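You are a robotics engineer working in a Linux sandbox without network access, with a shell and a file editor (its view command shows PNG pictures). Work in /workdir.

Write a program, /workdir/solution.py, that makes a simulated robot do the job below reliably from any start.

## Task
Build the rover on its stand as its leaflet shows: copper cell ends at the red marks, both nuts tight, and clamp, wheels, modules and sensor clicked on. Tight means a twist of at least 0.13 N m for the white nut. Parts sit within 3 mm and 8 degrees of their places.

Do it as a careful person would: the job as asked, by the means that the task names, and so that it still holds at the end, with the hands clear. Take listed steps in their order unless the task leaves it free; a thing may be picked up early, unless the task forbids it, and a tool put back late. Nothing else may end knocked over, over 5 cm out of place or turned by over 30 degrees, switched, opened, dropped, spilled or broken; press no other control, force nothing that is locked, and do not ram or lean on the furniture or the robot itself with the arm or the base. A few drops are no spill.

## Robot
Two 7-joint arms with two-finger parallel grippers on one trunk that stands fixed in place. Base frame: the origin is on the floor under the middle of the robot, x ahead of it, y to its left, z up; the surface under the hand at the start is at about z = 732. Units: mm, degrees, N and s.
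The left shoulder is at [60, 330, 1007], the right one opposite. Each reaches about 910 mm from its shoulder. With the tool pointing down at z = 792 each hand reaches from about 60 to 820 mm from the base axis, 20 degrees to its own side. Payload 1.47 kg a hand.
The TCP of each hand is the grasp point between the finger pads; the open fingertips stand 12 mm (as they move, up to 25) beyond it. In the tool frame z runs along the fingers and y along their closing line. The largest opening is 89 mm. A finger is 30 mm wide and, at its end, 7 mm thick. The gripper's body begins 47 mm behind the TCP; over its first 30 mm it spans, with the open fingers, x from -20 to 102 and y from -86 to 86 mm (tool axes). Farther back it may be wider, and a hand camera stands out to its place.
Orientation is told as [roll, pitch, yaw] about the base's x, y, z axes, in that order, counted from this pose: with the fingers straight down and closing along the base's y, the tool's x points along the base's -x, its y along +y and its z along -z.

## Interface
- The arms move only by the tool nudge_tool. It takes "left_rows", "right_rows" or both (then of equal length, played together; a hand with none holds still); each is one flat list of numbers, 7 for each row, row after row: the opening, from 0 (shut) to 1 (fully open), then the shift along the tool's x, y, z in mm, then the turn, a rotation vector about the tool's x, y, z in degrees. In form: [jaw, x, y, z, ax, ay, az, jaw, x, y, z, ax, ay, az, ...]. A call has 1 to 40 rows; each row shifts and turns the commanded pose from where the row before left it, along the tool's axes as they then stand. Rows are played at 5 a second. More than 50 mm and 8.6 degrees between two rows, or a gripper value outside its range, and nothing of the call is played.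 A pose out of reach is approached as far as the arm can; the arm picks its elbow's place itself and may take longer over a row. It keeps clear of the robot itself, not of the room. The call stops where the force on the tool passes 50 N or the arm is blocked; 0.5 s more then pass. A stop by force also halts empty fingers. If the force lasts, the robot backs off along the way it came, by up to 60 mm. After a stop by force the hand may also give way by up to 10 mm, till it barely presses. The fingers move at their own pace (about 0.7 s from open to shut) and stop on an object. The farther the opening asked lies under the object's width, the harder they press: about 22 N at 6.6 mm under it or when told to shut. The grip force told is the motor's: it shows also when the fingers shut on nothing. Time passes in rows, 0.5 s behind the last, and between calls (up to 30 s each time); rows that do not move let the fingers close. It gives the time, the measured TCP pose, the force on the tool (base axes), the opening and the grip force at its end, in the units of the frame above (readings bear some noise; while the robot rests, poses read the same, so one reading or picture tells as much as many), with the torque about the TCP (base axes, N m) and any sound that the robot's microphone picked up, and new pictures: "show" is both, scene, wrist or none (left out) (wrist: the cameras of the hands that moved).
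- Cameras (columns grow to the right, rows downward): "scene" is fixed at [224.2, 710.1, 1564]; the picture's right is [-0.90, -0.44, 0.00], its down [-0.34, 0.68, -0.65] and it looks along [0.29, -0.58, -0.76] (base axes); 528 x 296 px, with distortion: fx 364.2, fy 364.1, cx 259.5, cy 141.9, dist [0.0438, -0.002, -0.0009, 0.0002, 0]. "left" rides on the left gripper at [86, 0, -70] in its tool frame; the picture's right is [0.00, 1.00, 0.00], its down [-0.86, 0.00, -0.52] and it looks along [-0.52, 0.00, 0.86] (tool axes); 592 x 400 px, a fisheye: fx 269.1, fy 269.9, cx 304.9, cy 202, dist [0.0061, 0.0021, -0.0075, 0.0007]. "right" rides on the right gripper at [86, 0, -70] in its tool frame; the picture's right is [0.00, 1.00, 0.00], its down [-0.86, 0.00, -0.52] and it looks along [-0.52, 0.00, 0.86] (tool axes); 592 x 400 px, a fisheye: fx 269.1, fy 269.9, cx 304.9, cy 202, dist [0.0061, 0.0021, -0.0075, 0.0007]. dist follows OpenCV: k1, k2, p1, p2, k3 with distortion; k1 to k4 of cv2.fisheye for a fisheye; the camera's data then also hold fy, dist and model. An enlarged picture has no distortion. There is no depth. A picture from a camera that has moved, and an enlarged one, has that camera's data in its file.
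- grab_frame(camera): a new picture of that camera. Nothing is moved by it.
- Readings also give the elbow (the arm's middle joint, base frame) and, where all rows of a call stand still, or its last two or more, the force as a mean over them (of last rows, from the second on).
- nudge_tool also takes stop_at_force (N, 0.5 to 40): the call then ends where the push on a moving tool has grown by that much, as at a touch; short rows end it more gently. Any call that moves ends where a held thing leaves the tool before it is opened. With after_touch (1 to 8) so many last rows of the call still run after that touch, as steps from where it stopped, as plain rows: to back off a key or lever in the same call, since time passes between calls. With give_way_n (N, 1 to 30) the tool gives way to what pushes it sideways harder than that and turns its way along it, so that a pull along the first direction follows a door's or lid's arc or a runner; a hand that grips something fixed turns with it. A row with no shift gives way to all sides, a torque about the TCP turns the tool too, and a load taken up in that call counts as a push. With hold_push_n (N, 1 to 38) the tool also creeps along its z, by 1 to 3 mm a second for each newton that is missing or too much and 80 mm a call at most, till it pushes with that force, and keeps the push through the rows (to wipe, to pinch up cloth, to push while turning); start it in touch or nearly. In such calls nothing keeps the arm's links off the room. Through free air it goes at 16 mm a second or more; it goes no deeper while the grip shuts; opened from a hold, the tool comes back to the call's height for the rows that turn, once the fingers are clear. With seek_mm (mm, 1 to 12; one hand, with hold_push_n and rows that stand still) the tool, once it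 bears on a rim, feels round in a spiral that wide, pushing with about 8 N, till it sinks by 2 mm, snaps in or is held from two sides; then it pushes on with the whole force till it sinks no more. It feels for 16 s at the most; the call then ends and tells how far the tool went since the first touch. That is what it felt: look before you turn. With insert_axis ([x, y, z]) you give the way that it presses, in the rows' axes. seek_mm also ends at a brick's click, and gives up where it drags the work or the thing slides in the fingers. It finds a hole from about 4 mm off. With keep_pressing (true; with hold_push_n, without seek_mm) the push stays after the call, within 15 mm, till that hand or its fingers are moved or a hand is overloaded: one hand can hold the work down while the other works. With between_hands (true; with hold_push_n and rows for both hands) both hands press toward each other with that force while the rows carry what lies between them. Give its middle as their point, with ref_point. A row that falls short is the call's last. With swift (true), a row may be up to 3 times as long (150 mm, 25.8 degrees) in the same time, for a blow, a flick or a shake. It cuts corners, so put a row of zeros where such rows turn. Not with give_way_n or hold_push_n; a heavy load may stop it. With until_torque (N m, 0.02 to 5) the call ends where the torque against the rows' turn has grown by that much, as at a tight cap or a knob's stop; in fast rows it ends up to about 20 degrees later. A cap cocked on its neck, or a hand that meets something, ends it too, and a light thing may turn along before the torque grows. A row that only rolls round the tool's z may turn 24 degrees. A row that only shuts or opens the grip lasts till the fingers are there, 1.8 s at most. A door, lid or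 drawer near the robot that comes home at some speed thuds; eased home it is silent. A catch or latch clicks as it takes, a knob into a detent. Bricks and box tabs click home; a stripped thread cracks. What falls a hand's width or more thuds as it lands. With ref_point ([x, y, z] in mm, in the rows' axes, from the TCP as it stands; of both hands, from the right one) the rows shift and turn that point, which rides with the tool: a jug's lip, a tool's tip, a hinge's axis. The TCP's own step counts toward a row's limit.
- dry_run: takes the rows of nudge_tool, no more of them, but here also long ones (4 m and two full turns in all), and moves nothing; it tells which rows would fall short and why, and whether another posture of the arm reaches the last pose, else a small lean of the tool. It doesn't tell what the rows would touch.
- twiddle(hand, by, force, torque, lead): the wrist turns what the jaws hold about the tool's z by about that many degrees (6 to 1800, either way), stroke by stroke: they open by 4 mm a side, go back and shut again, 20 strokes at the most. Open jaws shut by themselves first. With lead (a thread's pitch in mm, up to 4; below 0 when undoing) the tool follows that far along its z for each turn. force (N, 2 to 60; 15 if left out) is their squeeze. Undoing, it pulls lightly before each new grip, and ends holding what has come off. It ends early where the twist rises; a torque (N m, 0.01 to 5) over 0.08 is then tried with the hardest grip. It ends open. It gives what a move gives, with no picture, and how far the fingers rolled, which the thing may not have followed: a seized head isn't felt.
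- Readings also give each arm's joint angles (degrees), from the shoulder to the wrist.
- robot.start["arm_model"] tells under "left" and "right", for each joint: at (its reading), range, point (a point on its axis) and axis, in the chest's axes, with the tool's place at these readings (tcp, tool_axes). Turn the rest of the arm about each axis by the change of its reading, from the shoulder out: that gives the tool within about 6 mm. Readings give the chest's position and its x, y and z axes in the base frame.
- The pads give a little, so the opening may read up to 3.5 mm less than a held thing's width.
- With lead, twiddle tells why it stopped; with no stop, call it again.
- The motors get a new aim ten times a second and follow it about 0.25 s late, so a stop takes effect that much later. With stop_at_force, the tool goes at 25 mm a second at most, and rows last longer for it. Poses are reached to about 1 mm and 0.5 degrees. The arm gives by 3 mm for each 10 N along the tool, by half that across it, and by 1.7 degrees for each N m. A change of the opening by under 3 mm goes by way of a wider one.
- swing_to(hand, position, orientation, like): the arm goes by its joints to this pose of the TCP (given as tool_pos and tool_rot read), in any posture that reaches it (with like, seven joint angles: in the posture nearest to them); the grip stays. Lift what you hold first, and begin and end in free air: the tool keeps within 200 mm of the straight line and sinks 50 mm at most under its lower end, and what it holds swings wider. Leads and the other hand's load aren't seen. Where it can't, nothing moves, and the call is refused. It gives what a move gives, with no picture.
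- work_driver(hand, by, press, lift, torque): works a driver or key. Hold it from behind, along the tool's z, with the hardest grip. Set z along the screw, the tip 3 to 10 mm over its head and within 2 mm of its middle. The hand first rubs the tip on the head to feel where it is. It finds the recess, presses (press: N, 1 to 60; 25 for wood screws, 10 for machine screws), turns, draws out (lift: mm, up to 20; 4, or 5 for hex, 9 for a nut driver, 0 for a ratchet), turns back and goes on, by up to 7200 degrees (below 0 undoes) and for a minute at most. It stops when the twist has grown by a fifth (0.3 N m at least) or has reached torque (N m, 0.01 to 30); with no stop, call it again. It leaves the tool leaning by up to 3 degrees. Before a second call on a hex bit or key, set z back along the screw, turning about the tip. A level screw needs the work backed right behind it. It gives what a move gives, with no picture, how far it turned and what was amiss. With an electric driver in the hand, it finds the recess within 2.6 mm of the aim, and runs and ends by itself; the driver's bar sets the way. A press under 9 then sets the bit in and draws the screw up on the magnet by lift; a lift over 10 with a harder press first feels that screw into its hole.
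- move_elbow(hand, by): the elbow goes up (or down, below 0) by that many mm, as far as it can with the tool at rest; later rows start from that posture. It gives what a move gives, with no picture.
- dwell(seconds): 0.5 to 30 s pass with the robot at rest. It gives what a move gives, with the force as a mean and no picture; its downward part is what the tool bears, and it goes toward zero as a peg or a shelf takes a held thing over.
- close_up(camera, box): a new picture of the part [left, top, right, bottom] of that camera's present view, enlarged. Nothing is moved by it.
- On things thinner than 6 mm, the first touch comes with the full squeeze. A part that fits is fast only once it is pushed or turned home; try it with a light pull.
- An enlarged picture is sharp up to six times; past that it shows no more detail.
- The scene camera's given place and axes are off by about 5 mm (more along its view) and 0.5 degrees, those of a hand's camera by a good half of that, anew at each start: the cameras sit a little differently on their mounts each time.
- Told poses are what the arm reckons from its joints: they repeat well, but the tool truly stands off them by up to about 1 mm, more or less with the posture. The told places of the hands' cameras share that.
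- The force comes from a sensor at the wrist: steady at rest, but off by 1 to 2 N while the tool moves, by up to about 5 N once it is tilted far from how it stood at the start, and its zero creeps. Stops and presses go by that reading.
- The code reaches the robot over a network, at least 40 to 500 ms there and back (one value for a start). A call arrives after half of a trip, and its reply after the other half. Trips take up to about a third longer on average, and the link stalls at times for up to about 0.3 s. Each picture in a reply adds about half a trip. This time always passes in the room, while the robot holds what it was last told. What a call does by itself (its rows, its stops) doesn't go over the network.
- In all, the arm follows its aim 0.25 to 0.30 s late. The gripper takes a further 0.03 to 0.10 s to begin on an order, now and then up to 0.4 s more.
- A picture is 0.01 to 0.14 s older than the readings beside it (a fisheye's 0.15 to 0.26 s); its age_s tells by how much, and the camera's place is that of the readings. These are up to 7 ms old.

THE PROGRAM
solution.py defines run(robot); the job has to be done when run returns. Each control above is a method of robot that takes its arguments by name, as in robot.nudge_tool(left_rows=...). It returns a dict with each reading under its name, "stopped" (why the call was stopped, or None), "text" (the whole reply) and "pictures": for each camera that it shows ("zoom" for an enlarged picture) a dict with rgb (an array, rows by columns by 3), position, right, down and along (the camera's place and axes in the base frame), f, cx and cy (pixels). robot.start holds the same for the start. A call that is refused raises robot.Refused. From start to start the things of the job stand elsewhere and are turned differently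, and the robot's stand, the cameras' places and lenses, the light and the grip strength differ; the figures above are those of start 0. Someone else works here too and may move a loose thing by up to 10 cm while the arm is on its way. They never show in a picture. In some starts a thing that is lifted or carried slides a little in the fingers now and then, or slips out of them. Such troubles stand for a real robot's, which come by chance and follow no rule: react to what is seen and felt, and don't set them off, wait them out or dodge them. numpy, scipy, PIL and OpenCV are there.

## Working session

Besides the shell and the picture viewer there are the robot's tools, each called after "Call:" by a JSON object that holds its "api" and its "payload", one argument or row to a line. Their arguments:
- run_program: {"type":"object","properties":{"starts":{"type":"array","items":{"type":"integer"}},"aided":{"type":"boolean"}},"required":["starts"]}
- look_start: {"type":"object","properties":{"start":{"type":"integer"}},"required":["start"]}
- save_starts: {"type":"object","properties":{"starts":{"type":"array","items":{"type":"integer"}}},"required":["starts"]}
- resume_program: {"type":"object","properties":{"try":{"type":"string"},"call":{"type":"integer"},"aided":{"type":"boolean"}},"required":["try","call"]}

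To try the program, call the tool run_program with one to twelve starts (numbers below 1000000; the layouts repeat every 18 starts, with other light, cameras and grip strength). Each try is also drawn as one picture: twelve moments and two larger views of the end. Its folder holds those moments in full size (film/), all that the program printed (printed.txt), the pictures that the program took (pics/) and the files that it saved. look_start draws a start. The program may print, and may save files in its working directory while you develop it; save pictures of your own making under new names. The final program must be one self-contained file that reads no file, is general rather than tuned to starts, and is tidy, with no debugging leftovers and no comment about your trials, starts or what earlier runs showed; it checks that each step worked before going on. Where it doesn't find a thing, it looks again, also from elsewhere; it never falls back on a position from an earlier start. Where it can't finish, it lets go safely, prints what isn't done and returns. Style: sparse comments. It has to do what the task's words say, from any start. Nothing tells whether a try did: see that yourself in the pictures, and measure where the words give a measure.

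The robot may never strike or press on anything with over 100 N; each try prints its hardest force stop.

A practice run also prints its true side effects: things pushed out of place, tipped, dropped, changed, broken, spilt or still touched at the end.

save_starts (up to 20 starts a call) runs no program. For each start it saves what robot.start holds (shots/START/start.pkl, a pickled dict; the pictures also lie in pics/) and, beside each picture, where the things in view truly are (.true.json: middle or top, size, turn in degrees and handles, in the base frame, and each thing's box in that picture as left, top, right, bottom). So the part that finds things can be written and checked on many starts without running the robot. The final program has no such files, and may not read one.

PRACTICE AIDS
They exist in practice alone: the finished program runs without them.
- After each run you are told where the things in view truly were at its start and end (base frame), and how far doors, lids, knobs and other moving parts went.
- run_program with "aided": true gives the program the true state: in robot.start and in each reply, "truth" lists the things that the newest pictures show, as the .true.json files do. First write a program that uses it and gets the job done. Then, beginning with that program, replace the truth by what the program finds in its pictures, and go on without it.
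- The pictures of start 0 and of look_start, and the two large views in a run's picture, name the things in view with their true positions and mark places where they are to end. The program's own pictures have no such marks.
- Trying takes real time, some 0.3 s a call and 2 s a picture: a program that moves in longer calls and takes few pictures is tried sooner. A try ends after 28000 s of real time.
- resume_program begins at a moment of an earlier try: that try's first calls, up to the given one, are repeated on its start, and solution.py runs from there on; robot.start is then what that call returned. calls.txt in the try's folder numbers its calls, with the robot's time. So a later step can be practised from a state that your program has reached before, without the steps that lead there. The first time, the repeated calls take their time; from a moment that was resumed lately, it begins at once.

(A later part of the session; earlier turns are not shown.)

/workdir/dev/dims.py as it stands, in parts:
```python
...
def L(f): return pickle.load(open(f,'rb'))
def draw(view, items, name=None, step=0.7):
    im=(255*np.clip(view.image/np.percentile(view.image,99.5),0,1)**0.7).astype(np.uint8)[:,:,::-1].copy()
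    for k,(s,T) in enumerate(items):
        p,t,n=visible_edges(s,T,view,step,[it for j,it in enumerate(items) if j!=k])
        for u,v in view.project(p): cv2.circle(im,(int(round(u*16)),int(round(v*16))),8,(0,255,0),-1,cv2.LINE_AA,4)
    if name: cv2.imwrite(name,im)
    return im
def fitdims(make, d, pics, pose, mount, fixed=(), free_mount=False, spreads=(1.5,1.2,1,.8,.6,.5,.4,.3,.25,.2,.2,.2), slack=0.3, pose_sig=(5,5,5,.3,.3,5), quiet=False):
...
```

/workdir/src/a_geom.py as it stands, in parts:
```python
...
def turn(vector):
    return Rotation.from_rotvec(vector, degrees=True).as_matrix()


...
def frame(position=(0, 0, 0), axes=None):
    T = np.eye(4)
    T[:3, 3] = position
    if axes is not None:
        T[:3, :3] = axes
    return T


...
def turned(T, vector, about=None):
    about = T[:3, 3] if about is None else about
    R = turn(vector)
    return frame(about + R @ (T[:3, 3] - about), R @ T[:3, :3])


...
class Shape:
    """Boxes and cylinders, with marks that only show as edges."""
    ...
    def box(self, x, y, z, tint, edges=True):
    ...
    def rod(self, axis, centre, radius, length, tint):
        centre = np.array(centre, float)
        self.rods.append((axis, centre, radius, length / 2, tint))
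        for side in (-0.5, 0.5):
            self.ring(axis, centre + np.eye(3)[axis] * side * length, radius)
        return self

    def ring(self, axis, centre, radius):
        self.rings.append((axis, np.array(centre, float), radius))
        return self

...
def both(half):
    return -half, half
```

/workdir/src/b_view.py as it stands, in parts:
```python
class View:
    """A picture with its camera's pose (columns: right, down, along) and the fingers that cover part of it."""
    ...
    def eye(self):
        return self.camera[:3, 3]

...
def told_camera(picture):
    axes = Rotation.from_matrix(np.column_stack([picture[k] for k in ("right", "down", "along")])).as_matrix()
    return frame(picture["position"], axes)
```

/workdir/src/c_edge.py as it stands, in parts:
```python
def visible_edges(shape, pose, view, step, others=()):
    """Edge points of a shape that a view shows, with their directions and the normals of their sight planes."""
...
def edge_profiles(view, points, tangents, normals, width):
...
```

```bash
cd /workdir && cat src/c_edge.py src/e_arm.py src/f_hand.py dev/collect1.py
```

```text
def visible_edges(shape, pose, view, step, others=()):
    """Edge points of a shape that a view shows, with their directions and the normals of their sight planes."""
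    eye = apply(inverse(pose), view.eye)
    local, tangents = shape.edge_points(eye, step)
    points, tangents = apply(pose, local), tangents @ pose[:3, :3].T
    normals = np.cross(tangents, unit(points - view.eye))
    keep = view.shows(points) & (np.linalg.norm(normals, axis=1) > 0.3)
    keep[keep] = shape.cast(eye, local[keep], -0.04)[0] > 1
    keep[keep] = ~view.hides(points[keep], others)
    return points[keep], tangents[keep], unit(normals[keep])


def edge_profiles(view, points, tangents, normals, width):
    pixel = view.pixel_size(points)
    step = max(0.6 * pixel, width / 30)
    offsets = np.arange(-int(width / step) - 3, int(width / step) + 4) * step
    colours = np.mean([view.sample((points + tangents * s * pixel)[:, None] + offsets[:, None] * normals[:, None])
                       for s in (-3, -1.5, 0, 1.5, 3)], axis=0)
    slope = ndimage.gaussian_filter1d(colours, 1.1, axis=1, order=1, mode="nearest")
    return offsets, np.linalg.norm(slope, axis=2) / (colours.mean(2) + 0.25)


def nearest_edges(offsets, strength, spread):
    """For each profile the offset of its likeliest edge, and how far to trust it."""
    a, b, c = strength[:, :-2], strength[:, 1:-1], strength[:, 2:]
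    at = offsets[1:-1] + (offsets[1] - offsets[0]) * np.clip((a - c) / np.minimum(2 * (a - 2 * b + c), -1e-9), -0.5, 0.5)
    trust = np.where((b > a) & (b >= c), b ** 2 / (b ** 2 + 0.05 ** 2), 0) * np.exp(-0.5 * (at / spread) ** 2)
    best = (np.arange(len(b)), (trust * b ** 0.3).argmax(1))
    return at[best], trust[best]


# ---------------------------------------------------------------- the arms

OPEN = 88.7
CAMERA = frame((86, 0, -70), np.array([[0, -0.855, -0.519], [1, 0, 0], [0, -0.519, 0.855]]))


class Trouble(Exception):
    """A step went wrong in a way that looking again may mend."""


class Kinematics:
    def __init__(self, model, chest):
        self.points = apply(chest, model["point"])
        self.axes = unit(np.array(model["axis"]) @ chest[:3, :3].T)
        self.at = np.array(model["at"], float)
        self.low, self.high = np.array(model["range"], float).T
        self.tool = chest @ frame(model["tcp"], np.array(model["tool_axes"], float).T)
        self.shoulder = self.points[0]
        self.span = np.linalg.norm(np.diff(self.points[[0, 3, 4]], axis=0), axis=1).sum()

    def forward(self, q):
        R, t = np.tile(np.eye(3), (len(q), 1, 1)), np.zeros((len(q), 3))
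        points, axes = [], []
        for k in range(7):
            points.append(R @ self.points[k] + t)
            axes.append(R @ self.axes[k])
            R = R @ turn((q[:, k:k + 1] - self.at[k]) * self.axes[k])
            t = points[-1] - R @ self.points[k]
        return R @ self.tool[:3, 3] + t, R @ self.tool[:3, :3], np.stack(points, 1), np.stack(axes, 1)

    def solve(self, poses):
        """Elbow-up postures for tool poses, with a cost for each that is infinite out of reach."""
        poses = np.array(poses).reshape(-1, 4, 4)
        out = poses[:, :3, 3] - 247 * poses[:, :3, 2] - self.shoulder
        bearing = np.degrees(np.arctan2(out[:, 1], out[:, 0]))
        rest = np.tile([0.0, 10, 0, 110, 0, 60, 0], (len(poses), 1))
        rest[:, 0] = bearing * self.axes[0, 2]
        _, R, _, axes = self.forward(rest)
        swing = Rotation.from_matrix(poses[:, :3, :3] @ R.transpose(0, 2, 1)).as_quat()
        roll = 2 * np.degrees(np.arctan2((swing[:, :3] * axes[:, 6]).sum(1), swing[:, 3]))
        rest[:, 6] = (roll + 180) % 360 - 180
        q, weight = rest.copy(), np.array([1, 0.3, 1, 0.3, 1, 0.3, 0.0])
        for step in range(45):
            q = np.clip(q, self.low + 10, self.high - 10)
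            t, R, points, axes = self.forward(q)
            error = np.hstack([(poses[:, :3, 3] - t) / 4, turn_of(poses[:, :3, :3] @ R.transpose(0, 2, 1))])
            J = np.concatenate([np.radians(np.cross(axes, t[:, None] - points)) / 4, axes], 2)
            stiff = 0.01 + 50 * ((q < self.low + 10.01) | (q > self.high - 10.01))
            pull = 0.01 * weight * (rest - q) * 0.3 * (step < 30)
            move = np.linalg.solve(J @ J.transpose(0, 2, 1) + stiff[:, :, None] * np.eye(7),
                                   J @ error[:, :, None] + pull[:, :, None])[:, :, 0]
            q = q + move * np.minimum(1, 20 / np.abs(move).max(1, keepdims=True).clip(1e-9))
        slack = self.span - np.linalg.norm(points[:, 4] - self.shoulder, axis=1)
        margin = np.minimum(q - self.low, self.high - q).min(1)
        cost = np.maximum(35 - margin, 0) / 15 + np.maximum(40 - slack, 0) / 15
        fine = (np.abs(error).max(1) < 0.5) & (slack > 6) & (points[:, 3, 2] > self.shoulder[2] - 20)
        return q, np.where(fine, cost, np.inf)


def tip_depth(gap):
    """How far the fingertips stand beyond the TCP at an opening."""
    return np.sqrt(52.5 ** 2 - (gap / 2 - 10) ** 2) - 27.7


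def fingers(gap):
    shape, tip, g = Shape(), tip_depth(gap), gap / 2
    for s in (-1, 1):
        shape.box(both(15), (s * g, s * (g + 6.7)), (tip - 38, tip), DARK)
        shape.box(both(8), (s * (g + 6), s * (g + 13.2)), (tip - 40, tip - 8), DARK)
        shape.box(both(12.5), (s * (g + 2), s * (g + 20)), (-75, tip - 39), DARK)
        shape.box(both(8), (s * (g + 15), s * (g + 34)), (-80, tip - 50), DARK)
        shape.box(both(6), (s * (g + 25), s * (g + 52 - 0.11 * gap)), (-90, tip - 60), DARK)
    return shape.box((-22, 27), both(52), (-110, -45), DARK)


class Link:
    """The robot and its latest readings."""

    def __init__(self, robot):
        self.robot, self.readings = robot, dict(robot.start)

    def call(self, control, **arguments):
        reply = getattr(self.robot, control)(**arguments)
        if "time_s" in reply:
            self.readings = reply
        return reply


class Hand:
    def __init__(self, link, name):
        self.link, self.name = link, name
        start = link.readings
        chest = frame(start["chest position"], np.array(start["chest axes"]).T)
        self.arm = Kinematics(link.robot.start["arm_model"][name], chest)
        self.opening = self.gap
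        self.mount = np.eye(4)

    def reading(self, what):
        return np.array(self.link.readings[f"{self.name}_{what}"], float)

    @property
    def pose(self):
        return frame(self.reading("tool_pos"), Rotation.from_euler("xyz", self.reading("tool_rot"), degrees=True).as_matrix() @ DOWN)

    @property
    def gap(self):
        return float(self.reading("finger_gap"))

    def rows(self, path, step=40.0, start=None):
        rows, here = [], self.pose if start is None else start
        jaw = float(np.clip(self.opening / OPEN, 0, 1))
        for goal in path:
            shift, swing = goal[:3, 3] - here[:3, 3], turn_of(here[:3, :3].T @ goal[:3, :3])
            n = int(max(1, np.ceil(np.linalg.norm(shift) / step), np.ceil(np.linalg.norm(swing) / 8.0)))
            for k in range(n):
                axes = here[:3, :3] @ turn(swing * k / n)
                rows.append([jaw, *(axes.T @ shift / n), *(swing / n)])
            here = goal
        return rows

    def still(self, count=1):
        return [[float(np.clip(self.opening / OPEN, 0, 1)), 0, 0, 0, 0, 0, 0]] * count

    def play(self, rows, control="nudge_tool", **options):
        for k in range(0, len(rows), 40):
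            flat = [float(v) for row in rows[k:k + 40] for v in row]
            reply = self.link.call(control, **{self.name + "_rows": flat}, **options)
            if reply["stopped"]:
                break
        return reply

    def move(self, *path, step=40.0, **options):
        return self.play(self.rows(path, step) + self.still(), **options)

    def set_opening(self, opening):
        self.opening = opening
        return self.play(self.still(2))

    def swing(self, goal):
        q, _ = self.arm.solve(goal)
        angles = Rotation.from_matrix(goal[:3, :3] @ DOWN).as_euler("xyz", degrees=True)
        return self.link.call("swing_to", hand=self.name, position=goal[:3, 3].tolist(), orientation=angles.tolist(), like=q[0].tolist())

    def view(self, picture):
        told = told_camera(picture)
        view = View(picture, told @ self.mount)
        view.told, view.tool = told, told @ inverse(CAMERA)
        view.covers = [(fingers(self.gap), view.tool)]
        return view

    def look(self, points=None):
        """The whole picture, or an enlargement that takes in the points."""
        if points is None:
            return self.view(self.link.call("grab_frame", camera=self.name)["pictures"][self.name])
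        wide = View(self.link.robot.start["pictures"][self.name], self.pose @ CAMERA @ self.mount)
        rows, columns = wide.image.shape[:2]
        uv = wide.project(np.array(points, float))
        half = np.clip(np.ptp(uv, axis=0).max() / 2 + 4, 42, 150)
        u, v = np.clip((uv.min(0) + uv.max(0)) / 2, half, (columns - 1 - half, rows - 1 - half))
        box = [int(round(c)) for c in (u - half, v - half, u + half, v + half)]
        return self.view(self.link.call("close_up", camera=self.name, box=box)["pictures"]["zoom"])


def aim(target, yaw, lean, distance, bias=0.0):
    """A tool pose whose camera sees the target from a distance, bias degrees off its axis away from the fingers."""
    axes = hand_axes(yaw, lean)
    sight = axes @ turn(Y * bias) @ CAMERA[:3, 2]
    return frame(target - distance * sight - axes @ CAMERA[:3, 3], axes)


def ball(centre, radius):
    return np.array(centre, float) + radius * np.vstack([np.eye(3), -np.eye(3)])
DARK = 0
import pickle
def keep(store, name, hand, view):
    store[name] = dict(view.lens, rgb=view.rgb, tool=hand.pose, gap=hand.gap, hand=hand.name, q=hand.reading('joint angles'))
_v = Hand.view
def _view(self, picture):
    v = _v(self, picture); v.rgb = picture['rgb']; return v
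Hand.view = _view
def run(robot):
    link = Link(robot); L, R = Hand(link, 'left'), Hand(link, 'right'); store = {}
    truth = {}
    for t in robot.start['truth']['things'] if isinstance(robot.start['truth'], dict) else robot.start['truth']:
        truth[(t['name'], tuple(t['centre']))] = t
    xs, ys = np.meshgrid(np.arange(300, 850, 3.), np.arange(-350, 400, 3.))
    P = np.stack([xs, ys, xs * 0 + 760], -1); m = 0
    for h in (L, R):
        v = h.view(robot.start['pictures'][h.name]); c = v.sample(P)
        m = m + ((c[..., 0] > 1.55 * c[..., 1]) & (c[..., 1] > 1.15 * c[..., 2]) & (c[..., 0] > 0.5) & v.shows(P))
    s = cv2.boxFilter(np.float32(m), -1, (30, 60)); C = P.reshape(-1, 3)[s.ravel() > 0.97 * s.max()].mean(0)
    print('chassis', C)
    park = {L: frame((380, 420, 1050), hand_axes(120)), R: frame((380, -420, 1050), hand_axes(-120))}
    R.swing(park[R])
    for h, sg in ((L, 1), (R, -1)):
        for k, (dx, dy, yaw) in enumerate([(-110, 240, 150), (90, 240, 150), (90, 70, 150), (-110, 70, 150)]):
            T = aim(np.array([C[0] + dx, C[1] + sg * dy, 732]), sg * yaw + (30 * sg if dx < 0 else 0), 12, 320)
            try:
                h.swing(T) if k == 0 else h.move(T)
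            except robot.Refused as e: print('refused', e)
            keep(store, f'survey_{h.name}{k}', h, h.look())
        for k, (yaw, lean) in enumerate([(200, 10), (130, 0), (70, -10), (10, -15), (80, 20)]):
            T = aim(C, sg * yaw, lean, 210)
            h.move(T)
            keep(store, f'cal_{h.name}{k}', h, h.look(C + np.array([[45, 90, 0], [-45, 90, 0], [45, -90, 0], [-45, -90, 0]])))
        h.move(frame(C + (-30, sg * 20, 170), hand_axes(sg * 90)))
        h.set_opening(30)
        keep(store, f'fingers_{h.name}', h, h.look(apply(h.pose, [(0, 30, 0), (0, -30, 0), (15, 0, 25)])))
        h.set_opening(OPEN)
        things = sorted([t for t in truth.values() if (t['centre'][1] > C[1] - 20) == (sg > 0)], key=lambda t: t['centre'][0])
        for i, t in enumerate(things):
            c = np.array(t['centre'], float); r = max(t['size']) / 2 + 12
            for k, (yaw, lean) in enumerate([(150, 0), (100, -8)] if c[0] < 700 else [(180, 25), (140, 15)]):
                T = aim(c, sg * yaw, lean, 200)
                h.move(T)
                keep(store, f'part_{h.name}{i}_{k}', h, h.look(ball(c, r))); store[f'part_{h.name}{i}_{k}']['truth'] = t
        h.move(shifted(h.pose, Z * 80))
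        pickle.dump(dict(store, C=C, truth=list(truth.values())), open('data.pkl', 'wb'))
        if h is R:
            h.move(frame((480, -150, 900), hand_axes(-120)))
            def pr(t): print(file=open('fine.txt', 'a'), *(t, h.pose[:3, 3], h.reading('tool_rot'), h.look(ball(C, 10)).tool[:3, 3].round(2) if t[0] == '*' else ''))
            pr('*start')
            ax = h.pose[:3, :3].T
            for i in range(8):
                h.play([[1, *(ax @ X * 0.3), 0, 0, 0]] + h.still()); pr('x+0.3')
            pr('*')
            for i in range(3):
                h.play([[1, *(ax @ X * -0.9), 0, 0, 0]] + h.still()); pr('x-0.9')
            pr('*')
            for i in range(4):
                h.play([[1, *(ax @ (Y * 0.3 + Z * 4)), 0, 0, 0], [1, *(ax @ Z * -4), 0, 0, 0]] + h.still()); pr('y+0.3 with bob')
            pr('*')
            for d in (-20, 20, -20, 20):
                h.play([[1, *(ax @ Z * d / 4), 0, 0, 0]] * 4 + h.still()); pr('*z%d' % d)
        h.swing(park[h])
    store['C'] = C; store['truth'] = list(truth.values())
    pickle.dump(store, open('data.pkl', 'wb'))
```

```bash
cd /workdir && cat dev/mont.py dev/dims.py dev/ortho.py && ls runs runs/004_start0 && cat shots/1/pics/*left*.true.json | head -c 2500
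```

```text
import sys, cv2, numpy as np
# usage: mont.py out cols size flip files...
out, cols, size, flip = sys.argv[1], int(sys.argv[2]), int(sys.argv[3]), int(sys.argv[4])
ims=[]
for f in sys.argv[5:]:
    im=cv2.imread(f)
    if im is None: print('missing',f); continue
    s=size/im.shape[1]
    im=cv2.resize(im,None,fx=s,fy=s,interpolation=cv2.INTER_AREA if s<1 else cv2.INTER_CUBIC)
    if flip&1: im=im[::-1,::-1].copy()
    if flip&2: im=(255*np.clip(im/np.percentile(im,99.5),0,1)**0.7).astype(np.uint8)
    cv2.putText(im,f.split('/')[-1][:-4],(3,14),0,0.5,(0,255,255),1)
    ims.append(im)
H=max(i.shape[0] for i in ims); W=max(i.shape[1] for i in ims)
ims=[cv2.copyMakeBorder(i,0,H-i.shape[0],0,W-i.shape[1],0) for i in ims]
while len(ims)%cols: ims.append(ims[0]*0)
cv2.imwrite(out,np.vstack([np.hstack(ims[i:i+cols]) for i in range(0,len(ims),cols)]))
import pickle, sys
for f in ('a_geom','b_view','c_edge'): exec(open(f'/workdir/src/{f}.py').read())
def L(f): return pickle.load(open(f,'rb'))
def draw(view, items, name=None, step=0.7):
    im=(255*np.clip(view.image/np.percentile(view.image,99.5),0,1)**0.7).astype(np.uint8)[:,:,::-1].copy()
    for k,(s,T) in enumerate(items):
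        p,t,n=visible_edges(s,T,view,step,[it for j,it in enumerate(items) if j!=k])
        for u,v in view.project(p): cv2.circle(im,(int(round(u*16)),int(round(v*16))),8,(0,255,0),-1,cv2.LINE_AA,4)
    if name: cv2.imwrite(name,im)
    return im
def fitdims(make, d, pics, pose, mount, fixed=(), free_mount=False, spreads=(1.5,1.2,1,.8,.6,.5,.4,.3,.25,.2,.2,.2), slack=0.3, pose_sig=(5,5,5,.3,.3,5), quiet=False):
    d=dict(d); keys=[k for k in d if k not in fixed]; views=[View(p,None) for p in pics]; nv=len(pics)
    per=[np.zeros(6) for _ in pics]; nd=len(keys); d0=dict(d); tot=np.zeros(6)
    for sp in spreads:
        N=nd+12+6*nv; H=np.zeros((N,N)); g=np.zeros(N); stats=[]
        s=make(**d); sd=[make(**{**d,k:d[k]+1e-5}) for k in keys]
        for i,(v,p) in enumerate(zip(views,pics)):
            c=told_camera(p)@mount; v.camera=turned(shifted(c,per[i][:3]),per[i][3:])
            eye=apply(inverse(pose),v.eye); loc,tan=s.edge_points(eye,0.61)
            P=apply(pose,loc); T=tan@pose[:3,:3].T; M=np.cross(T,unit(P-v.eye))
            k=v.shows(P)&(np.linalg.norm(M,axis=1)>.3)&(s.cast(eye,loc,-.04)[0]>1)
            P,T,M=P[k],T[k],unit(M[k])
            r,w=nearest_edges(*edge_profiles(v,P,T,M,2.5*sp+.3),sp)
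            J=np.zeros((len(P),N))
            for j,x in enumerate(sd):
                J[:,j]=(((x.edge_points(eye,0.61)[0]-loc)[k]@pose[:3,:3].T)*M).sum(1)/1e-5
            J[:,nd:nd+3]=M; J[:,nd+3:nd+6]=np.cross(P-pose[:3,3],M)*np.pi/180
            Jc=-np.hstack([M,np.cross(P-v.eye,M)*np.pi/180])
            J[:,nd+6:nd+9]=Jc[:,:3]@v.camera[:3,:3]; J[:,nd+9:nd+12]=Jc[:,3:]@v.camera[:3,:3]
            J[:,nd+12+6*i:nd+18+6*i]=Jc
            W=w/0.5**2; H+=J.T@(J*W[:,None]); g+=J.T@(W*r); stats.append((w.mean(),np.sqrt((w*r*r).sum()/w.sum())))
        sig=np.r_[[2.]*nd,pose_sig,([3]*3+[.4]*3) if free_mount else [1e-4]*6,([slack]*3+[slack/6]*3)*nv]
        cur=np.r_[[d[k]-d0[k] for k in keys],tot,np.zeros(6),np.concatenate(per)]
        x=np.linalg.solve(H+np.diag(sig**-2.),g-cur/sig**2)
        for j,k in enumerate(keys): d[k]+=x[j]
        tot+=x[nd:nd+6]
        pose=turned(shifted(pose,x[nd:nd+3]),x[nd+3:nd+6]); mount=mount@frame(x[nd+6:nd+9],turn(x[nd+9:nd+12]))
        for i in range(nv): per[i]+=x[nd+12+6*i:nd+18+6*i]
    if not quiet:
        print({k:round(float(v),2) for k,v in d.items()})
        print('pose',pose[:3,3].round(2),turn_of(pose[:3,:3]).round(2),'mount',mount[:3,3].round(2),turn_of(mount[:3,:3]).round(2))
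        print('stats',np.round(stats,2).tolist()); print('per',np.round([p[:3] for p in per],2).tolist())
    return d,pose,mount,views
exec(open('/workdir/dev/base.py').read())
def ortho(pic, O, ex, ey, xr, yr, s, grid=10):
    xs = np.arange(xr[0], xr[1], 1 / s); ys = np.arange(yr[0], yr[1], 1 / s)
    P = np.array(O, float) + xs[None, :, None] * np.array(ex) + ys[:, None, None] * np.array(ey)
    uv = project(pic, P).astype(np.float32)
    im = cv2.remap(np.ascontiguousarray(pic['rgb'][:, :, ::-1]), uv[..., 0], uv[..., 1], cv2.INTER_CUBIC)
    im = (255 * np.clip(im / np.percentile(im, 99.5), 0, 1) ** 0.65).astype(np.uint8)
    if grid:
        ov = im.copy()
        for x in range(int(np.ceil(xr[0] / grid) * grid), int(xr[1]), grid):
            u = int(round((x - xr[0]) * s)); cv2.line(ov, (u, 0), (u, im.shape[0]), (0, 255, 255), 1); cv2.putText(im, str(x), (u + 1, 10), 0, 0.33, (255, 0, 0), 1)
        for y in range(int(np.ceil(yr[0] / grid) * grid), int(yr[1]), grid):
            v = int(round((y - yr[0]) * s)); cv2.line(ov, (0, v), (im.shape[1], v), (0, 255, 255), 1); cv2.putText(im, str(y), (0, v - 1), 0, 0.33, (255, 0, 0), 1)
        im = cv2.addWeighted(im, 0.75, ov, 0.25, 0)
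    return im
def L(f): return pickle.load(open(f, 'rb'))
runs:
002_start0
003_start0
004_start0
005_start0
005_start1
006_start3
007_start1
007_start13
007_start14
007_start15
007_start17
007_start3
007_start4
007_start5
007_start7
007_start8

runs/004_start0:
calls.txt
cells_a.pkl
cells_a.png
cells_b.pkl
cells_b.png
cells_top.pkl
cells_top.png
ch_18.pkl
ch_18.png
ch_45.pkl
ch_45.png
ch_front25.pkl
ch_front25.png
ch_rear25.pkl
ch_rear25.png
ch_rear45.pkl
ch_rear45.png
ch_rear90.pkl
ch_rear90.png
ch_rear90b.pkl
ch_rear90b.png
ch_top.pkl
ch_top.png
ch_top_front.pkl
ch_top_front.png
ch_top_rear.pkl
ch_top_rear.png
clamp_a.pkl
clamp_a.png
clamp_b.pkl
clamp_b.png
clamp_top.pkl
clamp_top.png
ctrl_a.pkl
ctrl_a.png
ctrl_b.pkl
ctrl_b.png
ctrl_top.pkl
ctrl_top.png
deck_a.pkl
deck_a.png
deck_b.pkl
deck_b.png
deck_top.pkl
deck_top.png
driver_a.pkl
driver_a.png
driver_b.pkl
driver_b.png
driver_top.pkl
driver_top.png
film
film.png
holder_a.pkl
holder_a.png
holder_b.pkl
holder_b.png
holder_top.pkl
holder_top.png
motor_a.pkl
motor_a.png
motor_b.pkl
motor_b.png
motor_top.pkl
motor_top.png
nut_a.pkl
nut_a.png
nut_b.pkl
nut_b.png
nut_top.pkl
nut_top.png
pics
printed.txt
sensor_a.pkl
sensor_a.png
sensor_b.pkl
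sensor_b.png
sensor_top.pkl
sensor_top.png
solution.py
wheel_a.pkl
wheel_a.png
wheel_b.pkl
wheel_b.png
wheel_top.pkl
wheel_top.png
{"time_s": 0.0, "things": [{"name": "gear motor", "centre": [676.0, 108.0, 749.0], "size": [64.0, 22.0, 34.0], "yaw": -23.0, "tilt": 0, "foot_top_z": [732.0, 765.0], "box": [291, 242, 311, 270]}, {"name": "gear motor", "centre": [707.0, 184.0, 749.0], "size": [64.0, 22.0, 34.0], "yaw": 82.0, "tilt": 0, "foot_top_z": [732.0, 765.0], "box": [320, 259, 351, 276]}, {"name": "battery holder", "centre": [484.0, -10.0, 739.0], "size": [74.0, 58.0, 15.0], "yaw": 151.0, "tilt": 0, "foot_top_z": [732.0, 746.0], "box": [209, 147, 255, 198]}, {"name": "dry cell", "centre": [471.0, -77.0, 744.0], "size": [14.0, 50.0, 14.0], "yaw": -90.0, "tilt": 8, "foot_top_z": [736.0, 752.0], "box": [188, 154, 202, 184]}, {"name": "dry cell", "centre": [471.0, -117.0, 744.0], "size": [14.0, 50.0, 14.0], "yaw": -90.0, "tilt": 8, "foot_top_z": [736.0, 752.0], "box": [168, 155, 183, 184]}, {"name": "dry cell", "centre": [483.0, -171.0, 746.0], "size": [14.0, 50.0, 14.0], "yaw": 178.0, "tilt": 0, "foot_top_z": [739.0, 753.0], "box": [140, 172, 166, 182]}, {"name": "dry cell", "centre": [427.0, -212.0, 739.0], "size": [14.0, 50.0, 14.0], "yaw": 120.0, "tilt": 0, "foot_top_z": [732.0, 746.0], "box": [120, 136, 142, 164]}, {"name": "deck board", "centre": [741.0, -100.0, 747.0], "size": [154.0, 56.0, 10.0], "yaw": -88.0, "tilt": 7, "foot_top_z": [732.0, 761.0], "box": [213, 267, 244, 289]}, {"name": "motor clamp", "centre": [482.0, 78.0, 736.0], "size": [16.0, 84.0, 9.0], "yaw": -117.0, "tilt": 0, "foot_top_z": [732.0, 741.0], "box": [267, 149, 296, 193]}, {"name": "rover wheel", "centre": [462.0, 212.0, 740.0], "size": [56.0, 56.0, 16.0], "yaw": -143.0, "tilt": 0, "foot_top_z":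 [732.0, 748.0], "box": [343, 145, 377, 179]}, {"name": "rover wheel", "centre": [586.0, 131.0, 740.0], "size": [56.0, 56.0, 16.0], "yaw": -71.0, "tilt": 0, "foot_top_z": [732.0, 748.0], "box": [296, 207, 327, 236]}, {"name": "white nut", "centre": [430.0, -279.0, 739.0], "size": [21.0, 21.0, 14.0], "yaw": -144.0, "tilt": 0, "foot_top_z": [732.0, 746.0], "box": [100, 148, 112, 162]}, {"name": "white nut", "centre": [583.0, -270.0, 739.0], "size": [21.0, 21.0, 14.0], "yaw": -173.0, "tilt": 0, "foot_top_z": [732.0, 746.0], "box": [125, 213, 135, 225]}, {"name": "driver module", "centre": [563.0, -205.0, 742.0], "size": [19.0, 36.0, 20.0], "yaw": -166.0, "tilt": 0, "foot_top_z": [732.0, 752.0], "box": [143, 205, 159, 218]}, {"name": "controller module", "centre": [674.0, -224.0, 739.0], "size": [19.0, 36.0, 14.0], "yaw"
```

View /workdir/start0/pics/000_right.png

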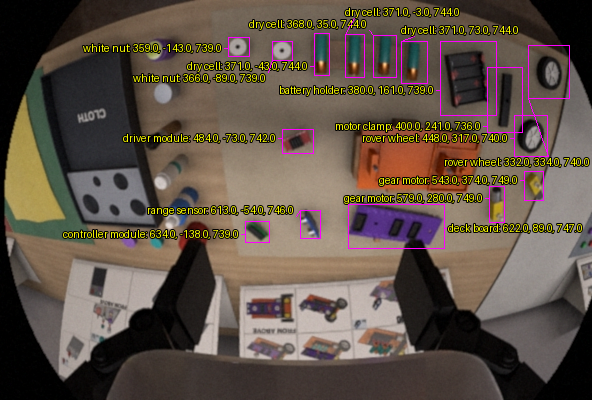

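```bash
cd /workdir && cat > dev/show.py <<'EOF'
import pickle, sys, cv2, numpy as np
# usage: show.py out cols size start key...   (key may be start:key)
out, cols, size = sys.argv[1], int(sys.argv[2]), int(sys.argv[3])
ims=[]; cache={}
for a in sys.argv[4:]:
    s,k=a.split(':')
    if s not in cache: cache={s:pickle.load(open(f'/workdir/runs/007_start{s}/data.pkl','rb'))}
    im=cache[s][k]['rgb'][:,:,::-1]
    f=size/im.shape[1]; im=cv2.resize(im,None,fx=f,fy=f,interpolation=cv2.INTER_AREA)
    cv2.putText(im,a,(3,14),0,0.45,(0,255,255),1); ims.append(im)
while len(ims)%cols: ims.append(ims[0]*0)
cv2.imwrite(out,np.vstack([np.hstack(ims[i:i+cols]) for i in range(0,len(ims),cols)]))
EOF
python dev/show.py /tmp/a.png 3 500 1:survey_left0 1:survey_left1 1:survey_left2 1:survey_left3 1:survey_right0 1:survey_right1 1:survey_right2 1:survey_right3 5:survey_right1
```

```text
(no output)
```

View /tmp/a.png

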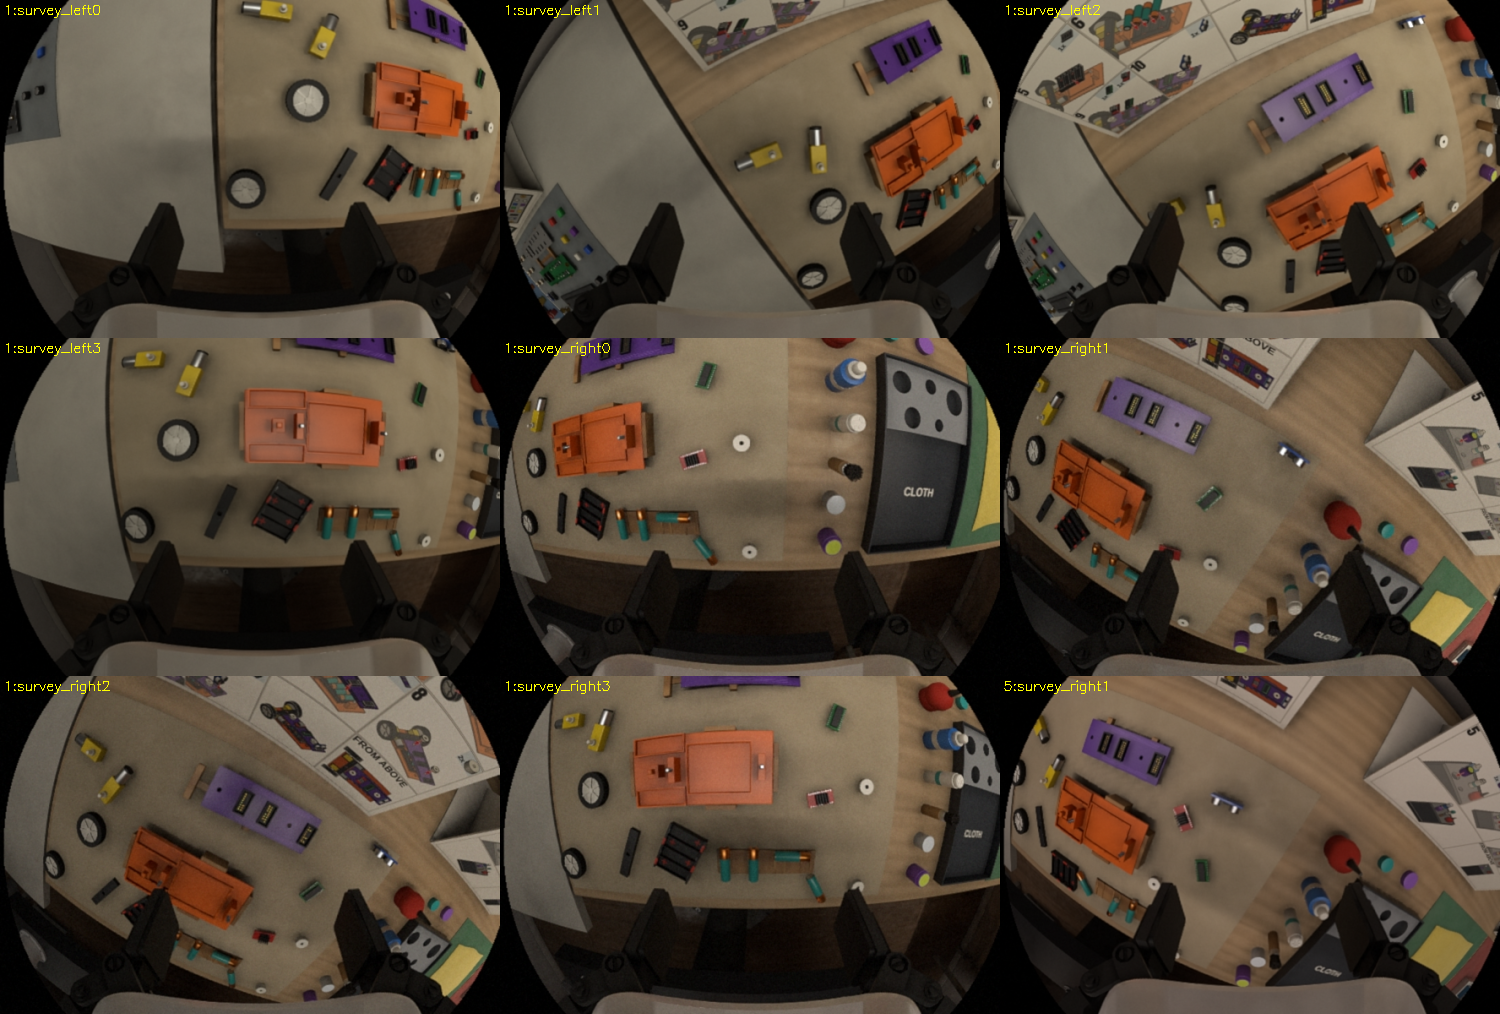

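```bash
cd /workdir && R=runs/004_start0; python dev/mont.py /tmp/a.png 6 300 2 $R/nut_top.png $R/nut_a.png $R/nut_b.png $R/driver_top.png $R/driver_a.png $R/driver_b.png $R/ctrl_top.png $R/ctrl_a.png $R/ctrl_b.png $R/sensor_top.png $R/sensor_a.png $R/sensor_b.png $R/cells_top.png $R/cells_a.png $R/cells_b.png $R/holder_top.png $R/holder_a.png $R/holder_b.png; cat dev/d2.py; sed -n 1,40p runs/004_start0/solution.py | head -5; python - <<'EOF'
import json,glob
t={}
for f in glob.glob('shots/0/pics/*.true.json'):
    for x in json.load(open(f))['things']: t[(x['name'],tuple(x['centre']))]=x
for x in t.values(): print(x['name'],x['centre'],x['yaw'],x['tilt'])
EOF
```

```text
exec(open('/workdir/dev/dims.py').read())
R='runs/004_start0/'
mount=L('dev/mountL0.pkl'); out=[]
def go(name,make,d,pose,fixed=(),m=mount,**kw):
    print('==',name)
    pics=[L(R+f'{name}_{n}.pkl') for n in ('top','a','b')]
    _,pose,_,_=fitdims(make,d,pics,pose,m,fixed=tuple(d),quiet=True,spreads=(2,1.5,1.2,1,.8,.6,.5),**kw)
    d,pose,_,views=fitdims(make,d,pics,pose,m,fixed=fixed,spreads=(.8,.6,.5,.4,.3,.25,.2,.2),**kw)
    out.append(np.vstack([cv2.resize(draw(views[i],[(make(**d),pose)],step=1.2)[::-1,::-1],(400,400),interpolation=cv2.INTER_AREA) for i in (0,2)]))
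def motor(gl,gw,gh,cr,cl,capr,sx,br,bh,sr,sh):
    s=Shape().box((-32,-32+gl),both(gw/2),(0,gh),0).rod(0,(-32+(gl+cl)/2,0,gh/2),cr,cl-gl,0).rod(0,((cl)/2,0,gh/2),capr,64-cl,0)
    return s.rod(2,(sx,0,gh+bh/2),br,bh,0).rod(2,(sx,0,gh+(bh+sh)/2),sr,sh-bh,0)
go('motor',motor,dict(gl=38,gw=22,gh=18,cr=9,cl=61,capr=8.5,sx=-21,br=4.5,bh=4.5,sr=2.7,sh=14.5),frame((579,280,732),turn(Z*-159)))
def wheel(r,h,ri,dep):
    return Shape().rod(2,(0,0,h/2),r,h,0).ring(2,(0,0,h),ri)
go('wheel',wheel,dict(r=27.7,h=16,ri=19.5,dep=2),frame((448,317,732)),pose_sig=(5,5,5,.3,.3,.01))
def clamp(l,w,h,hole):
    return Shape().box(both(w/2),both(l/2),(0,h),0).outline(both(hole/2),both(hole/2),h)
go('clamp',clamp,dict(l=84,w=16,h=9,hole=6.5),frame((400,241,732),turn(Z*-83)))
def holder(l,w,h,wall,fl,dh,dt,pitch,st):
    s=Shape().box(both(l/2),both(w/2),(0,fl),0)
    for k in (-1,1):
        s.box(both(l/2),(k*(w/2-wall),k*w/2),(fl,h),0).box((k*(l/2-st),k*l/2),both(w/2-wall),(fl,dh),0)
    for k in (-1,0,1): s.box((k*pitch-dt/2,k*pitch+dt/2),both(w/2-wall),(fl,dh),0)
    return s
go('holder',holder,dict(l=74,w=58,h=14.5,wall=3,fl=3,dh=11,dt=1.6,pitch=17.5,st=2.5),frame((380,161,732),turn(Z*-162)))
def deck(l,w,t,h0,h1,hr,a,b,c,sl,sw,sh,bev):
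    s=Shape().box(both(l/2),both(w/2),(0,t),0).ring(2,(h0,0,t),hr).ring(2,(h1,0,t),hr)
    for x in (a,b,c): s.pocket(x,0,(sw-5,sl-5),2.5,t,t+sh,bev,0)
    return s
go('deck',deck,dict(l=154,w=56,t=3,h0=-63,h1=40,hr=2.9,a=-29,b=3,c=68,sl=32,sw=15,sh=7,bev=1),frame((622,89,742),turn(Z*-100)))
cv2.imwrite('/tmp/b.png',np.hstack(out))
import numpy as np, cv2, pickle, time
from scipy.spatial.transform import Rotation as Rot
R0 = np.diag([-1.0, 1.0, -1.0])
def rpy(r, p, y):
    return Rot.from_euler('xyz', [r, p, y], degrees=True).as_matrix() @ R0
gear motor [579.0, 280.0, 749.0] -159.0 0
gear motor [543.0, 374.0, 749.0] 53.0 0
battery holder [380.0, 161.0, 739.0] -162.0 0
dry cell [371.0, 73.0, 744.0] -90.0 8
dry cell [368.0, 35.0, 744.0] -90.0 11
dry cell [371.0, -3.0, 744.0] -90.0 8
dry cell [371.0, -43.0, 744.0] -90.0 8
deck board [622.0, 89.0, 747.0] -100.0 0
motor clamp [400.0, 241.0, 736.0] -83.0 0
rover wheel [332.0, 334.0, 740.0] 50.0 0
rover wheel [448.0, 317.0, 740.0] -141.0 0
white nut [366.0, -89.0, 739.0] -171.0 0
white nut [359.0, -143.0, 739.0] -110.0 0
driver module [484.0, -73.0, 742.0] 24.0 0
controller module [634.0, -138.0, 739.0] 133.0 0
range sensor [613.0, -54.0, 746.0] -62.0 0
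```

View /tmp/a.png

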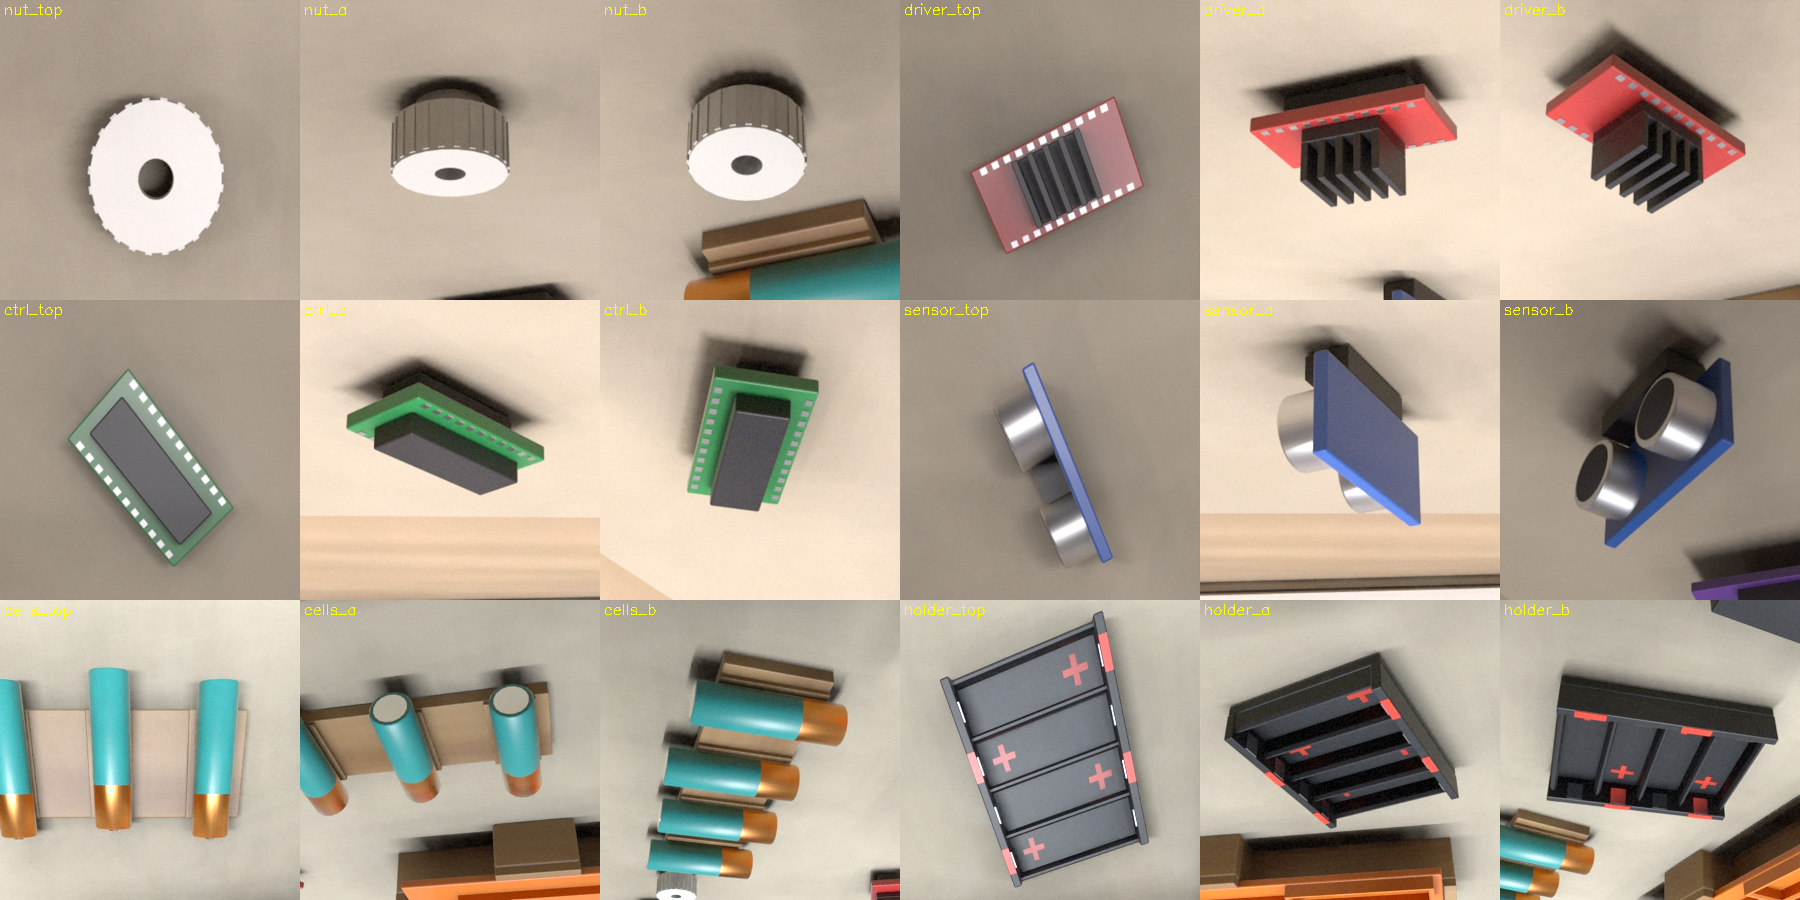

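```bash
cd /workdir && cat > dev/d3.py <<'EOF'
exec(open('/workdir/dev/dims.py').read())
R='runs/004_start0/'
out=[]
def grid(make,d,pics,pose,mount,W=4):
    # per-view translation search, then least squares for a common shift
    s=make(**d); A=[];b=[]
    best=None
    for dyaw in (-2,-1,0,1,2):
        T=turned(pose,Z*dyaw); tot=0; res=[]
        for p in pics:
            v=View(p,told_camera(p)@mount); P,Tn,M=visible_edges(s,T,v,0.8)
            off,st=edge_profiles(v,P,Tn,M,W*1.5); st=st**2/(st**2+.05**2)
            g=np.arange(-W,W,.15); D=(g[:,None,None]*v.camera[:3,0]+g[None,:,None]*v.camera[:3,1]).reshape(-1,3)
            idx=np.clip(np.round((D@M.T-off[0])/(off[1]-off[0])).astype(int),0,len(off)-1)
            sc=st[np.arange(len(P)),idx].mean(1); tot+=sc.max(); res.append(D[sc.argmax()])
        if best is None or tot>best[0]: best=(tot,T,res)
    return best[1],best[2]
def go(name,make,d,pose,fixed=(),m=np.eye(4),**kw):
    print('==',name)
    pics=[L(R+f'{name}_{n}.pkl') for n in ('top','a','b')]
    pose,res=grid(make,d,pics,pose,m); print(np.round(res,1).tolist())
    for p,r in zip(pics,res): p['position']=np.array(p['position'])-r
    d,pose,_,views=fitdims(make,d,pics,pose,m,fixed=fixed,spreads=(.8,.8,.6,.6,.5,.5,.4,.3,.25,.2,.2),slack=1,**kw)
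    out.append(np.vstack([cv2.resize(draw(views[i],[(make(**d),pose)],step=0.8)[::-1,::-1],(300,300),interpolation=cv2.INTER_AREA) for i in (0,1,2)]))
def nut(r,h,nr,nh,hr):
    return Shape().rod(2,(0,0,(h+nh)/2),r,h-nh,0).rod(2,(0,0,nh/2),nr,nh,0).ring(2,(0,0,h),hr)
go('nut',nut,dict(r=10.2,h=14,nr=7.5,nh=4,hr=2.7),frame((366,-89,732)),pose_sig=(5,5,5,.3,.3,.01))
def module(w,l,z0,z1,pw,pl,cw,cl,h):
    return Shape().box(both(w/2),both(l/2),(z0,z1),0).box(both(pw/2),both(pl/2),(0,z0),0).box(both(cw/2),both(cl/2),(z1,h),0)
go('driver',module,dict(w=19,l=36,z0=7,z1=10,pw=9,pl=26,cw=14,cl=16,h=20),frame((484,-73,732),turn(Z*24)))
go('ctrl',module,dict(w=19,l=36,z0=7,z1=10,pw=9,pl=26,cw=10,cl=28,h=14),frame((634,-138,732),turn(Z*133)))
def sensor(x0,x1,l,z0,h,pw,pl,ph,ey,ez,er,ex):
    s=Shape().box((x0,x1),both(l/2),(z0,h),0).box(both(pw/2),both(pl/2),(0,ph),0)
    for k in (-1,1): s.rod(0,((x1+ex)/2,k*ey,ez),er,ex-x1,0)
    return s
go('sensor',sensor,dict(x0=-4.5,x1=-2,l=44,z0=7.5,h=28,pw=9,pl=26,ph=7,ey=12.5,ez=18,er=7.5,ex=7.5),frame((613,-54,732),turn(Z*-62))@frame((-1.5,0,0)))
def holder(l,w,h,wall,fl,dh,dt,pitch,st):
    s=Shape().box(both(l/2),both(w/2),(0,fl),0)
    for k in (-1,1):
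        s.box(both(l/2),(k*(w/2-wall),k*w/2),(fl,h),0).box((k*(l/2-st),k*l/2),both(w/2-wall),(fl,dh),0)
    for k in (-1,0,1): s.box((k*pitch-dt/2,k*pitch+dt/2),both(w/2-wall),(fl,dh),0)
    return s
go('holder',holder,dict(l=74,w=58,h=14.5,wall=3,fl=3,dh=11,dt=1.6,pitch=17.5,st=2),frame((380,161,732),turn(Z*-162)),m=L('dev/mountL0.pkl'))
cv2.imwrite('/tmp/b.png',np.hstack(out))
EOF
OMP_NUM_THREADS=1 python dev/d3.py
```

```text
== nut
[[1.7, 0.3, 1.0], [-1.2, 0.2, -2.5], [0.2, -2.3, -2.5]]
{'r': 10.15, 'h': 15.65, 'nr': 5.98, 'nh': 5.93, 'hr': 2.63}
pose [365.9  -89.2  730.37] [0.12 0.02 1.  ] mount [ 0. -0. -0.] [ 0.  0. -0.]
stats [[0.76, 0.13], [0.79, 0.06], [0.84, 0.05]]
per [[-0.12, -0.22, 0.39], [0.13, 0.1, -0.15], [-0.0, 0.13, -0.18]]
== driver
[[2.0, 0.5, 1.2], [-1.4, -0.3, -2.9], [0.2, -1.9, -2.0]]
{'w': 17.83, 'l': 34.4, 'z0': 8.31, 'z1': 11.28, 'pw': 5.76, 'pl': 23.52, 'cw': 13.01, 'cl': 15.34, 'h': 21.96}
pose [483.72 -72.83 729.51] [ 0.2  -0.29 23.52] mount [-0. -0. -0.] [0. 0. 0.]
stats [[0.86, 0.09], [0.71, 0.08], [0.77, 0.07]]
per [[-0.07, -0.35, 1.88], [0.22, -0.35, -1.02], [-0.13, 0.69, -0.76]]
== ctrl
[[1.6, 0.3, 1.0], [-1.6, -0.7, -3.3], [-0.7, -2.0, -2.7]]
{'w': 18.09, 'l': 34.35, 'z0': 5.98, 'z1': 8.86, 'pw': 8.49, 'pl': 26.41, 'cw': 9.45, 'cl': 28.51, 'h': 13.16}
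pose [ 633.4  -138.28  732.33] [ 1.0000e-02 -1.6000e-01  1.3255e+02] mount [-0. -0. -0.] [ 0. -0. -0.]
stats [[0.86, 0.08], [0.76, 0.07], [0.79, 0.06]]
per [[-0.09, -0.14, 1.4], [0.2, -0.27, -0.44], [-0.08, 0.43, -0.98]]
== sensor
[[-3.4, -2.2, -2.1], [-1.4, -0.2, -3.1], [0.7, -2.3, -2.1]]
{'x0': -4.77, 'x1': -2.04, 'l': 41.95, 'z0': 6.05, 'h': 26.67, 'pw': 9.53, 'pl': 24.98, 'ph': 5.95, 'ey': 12.06, 'ez': 17.26, 'er': 7.68, 'ex': 6.48}
pose [612.04 -52.89 732.86] [ 3.000e-02  0.000e+00 -6.267e+01] mount [-0.  0. -0.] [ 0. -0. -0.]
stats [[0.53, 0.11], [0.79, 0.06], [0.7, 0.08]]
per [[0.31, 0.26, -0.45], [-0.34, -0.12, 0.03], [0.04, -0.13, 0.39]]
== holder
[[-0.6, 0.4, -0.4], [-0.0, 0.1, -0.1], [0.5, 1.6, -1.6]]
{'l': 72.33, 'w': 58.15, 'h': 14.62, 'wall': 3.1, 'fl': 3.94, 'dh': 11.76, 'dt': 0.02, 'pitch': 17.55, 'st': 1.06}
pose [380.42 160.81 730.53] [ 2.0000e-02  2.6000e-01 -1.6244e+02] mount [-0.36 -1.78 -1.08] [-0.09  0.09  0.21]
stats [[0.75, 0.09], [0.73, 0.1], [0.57, 0.11]]
per [[-0.51, -0.48, 0.4], [-0.42, 0.77, 1.21], [0.92, -0.29, -1.55]]
```

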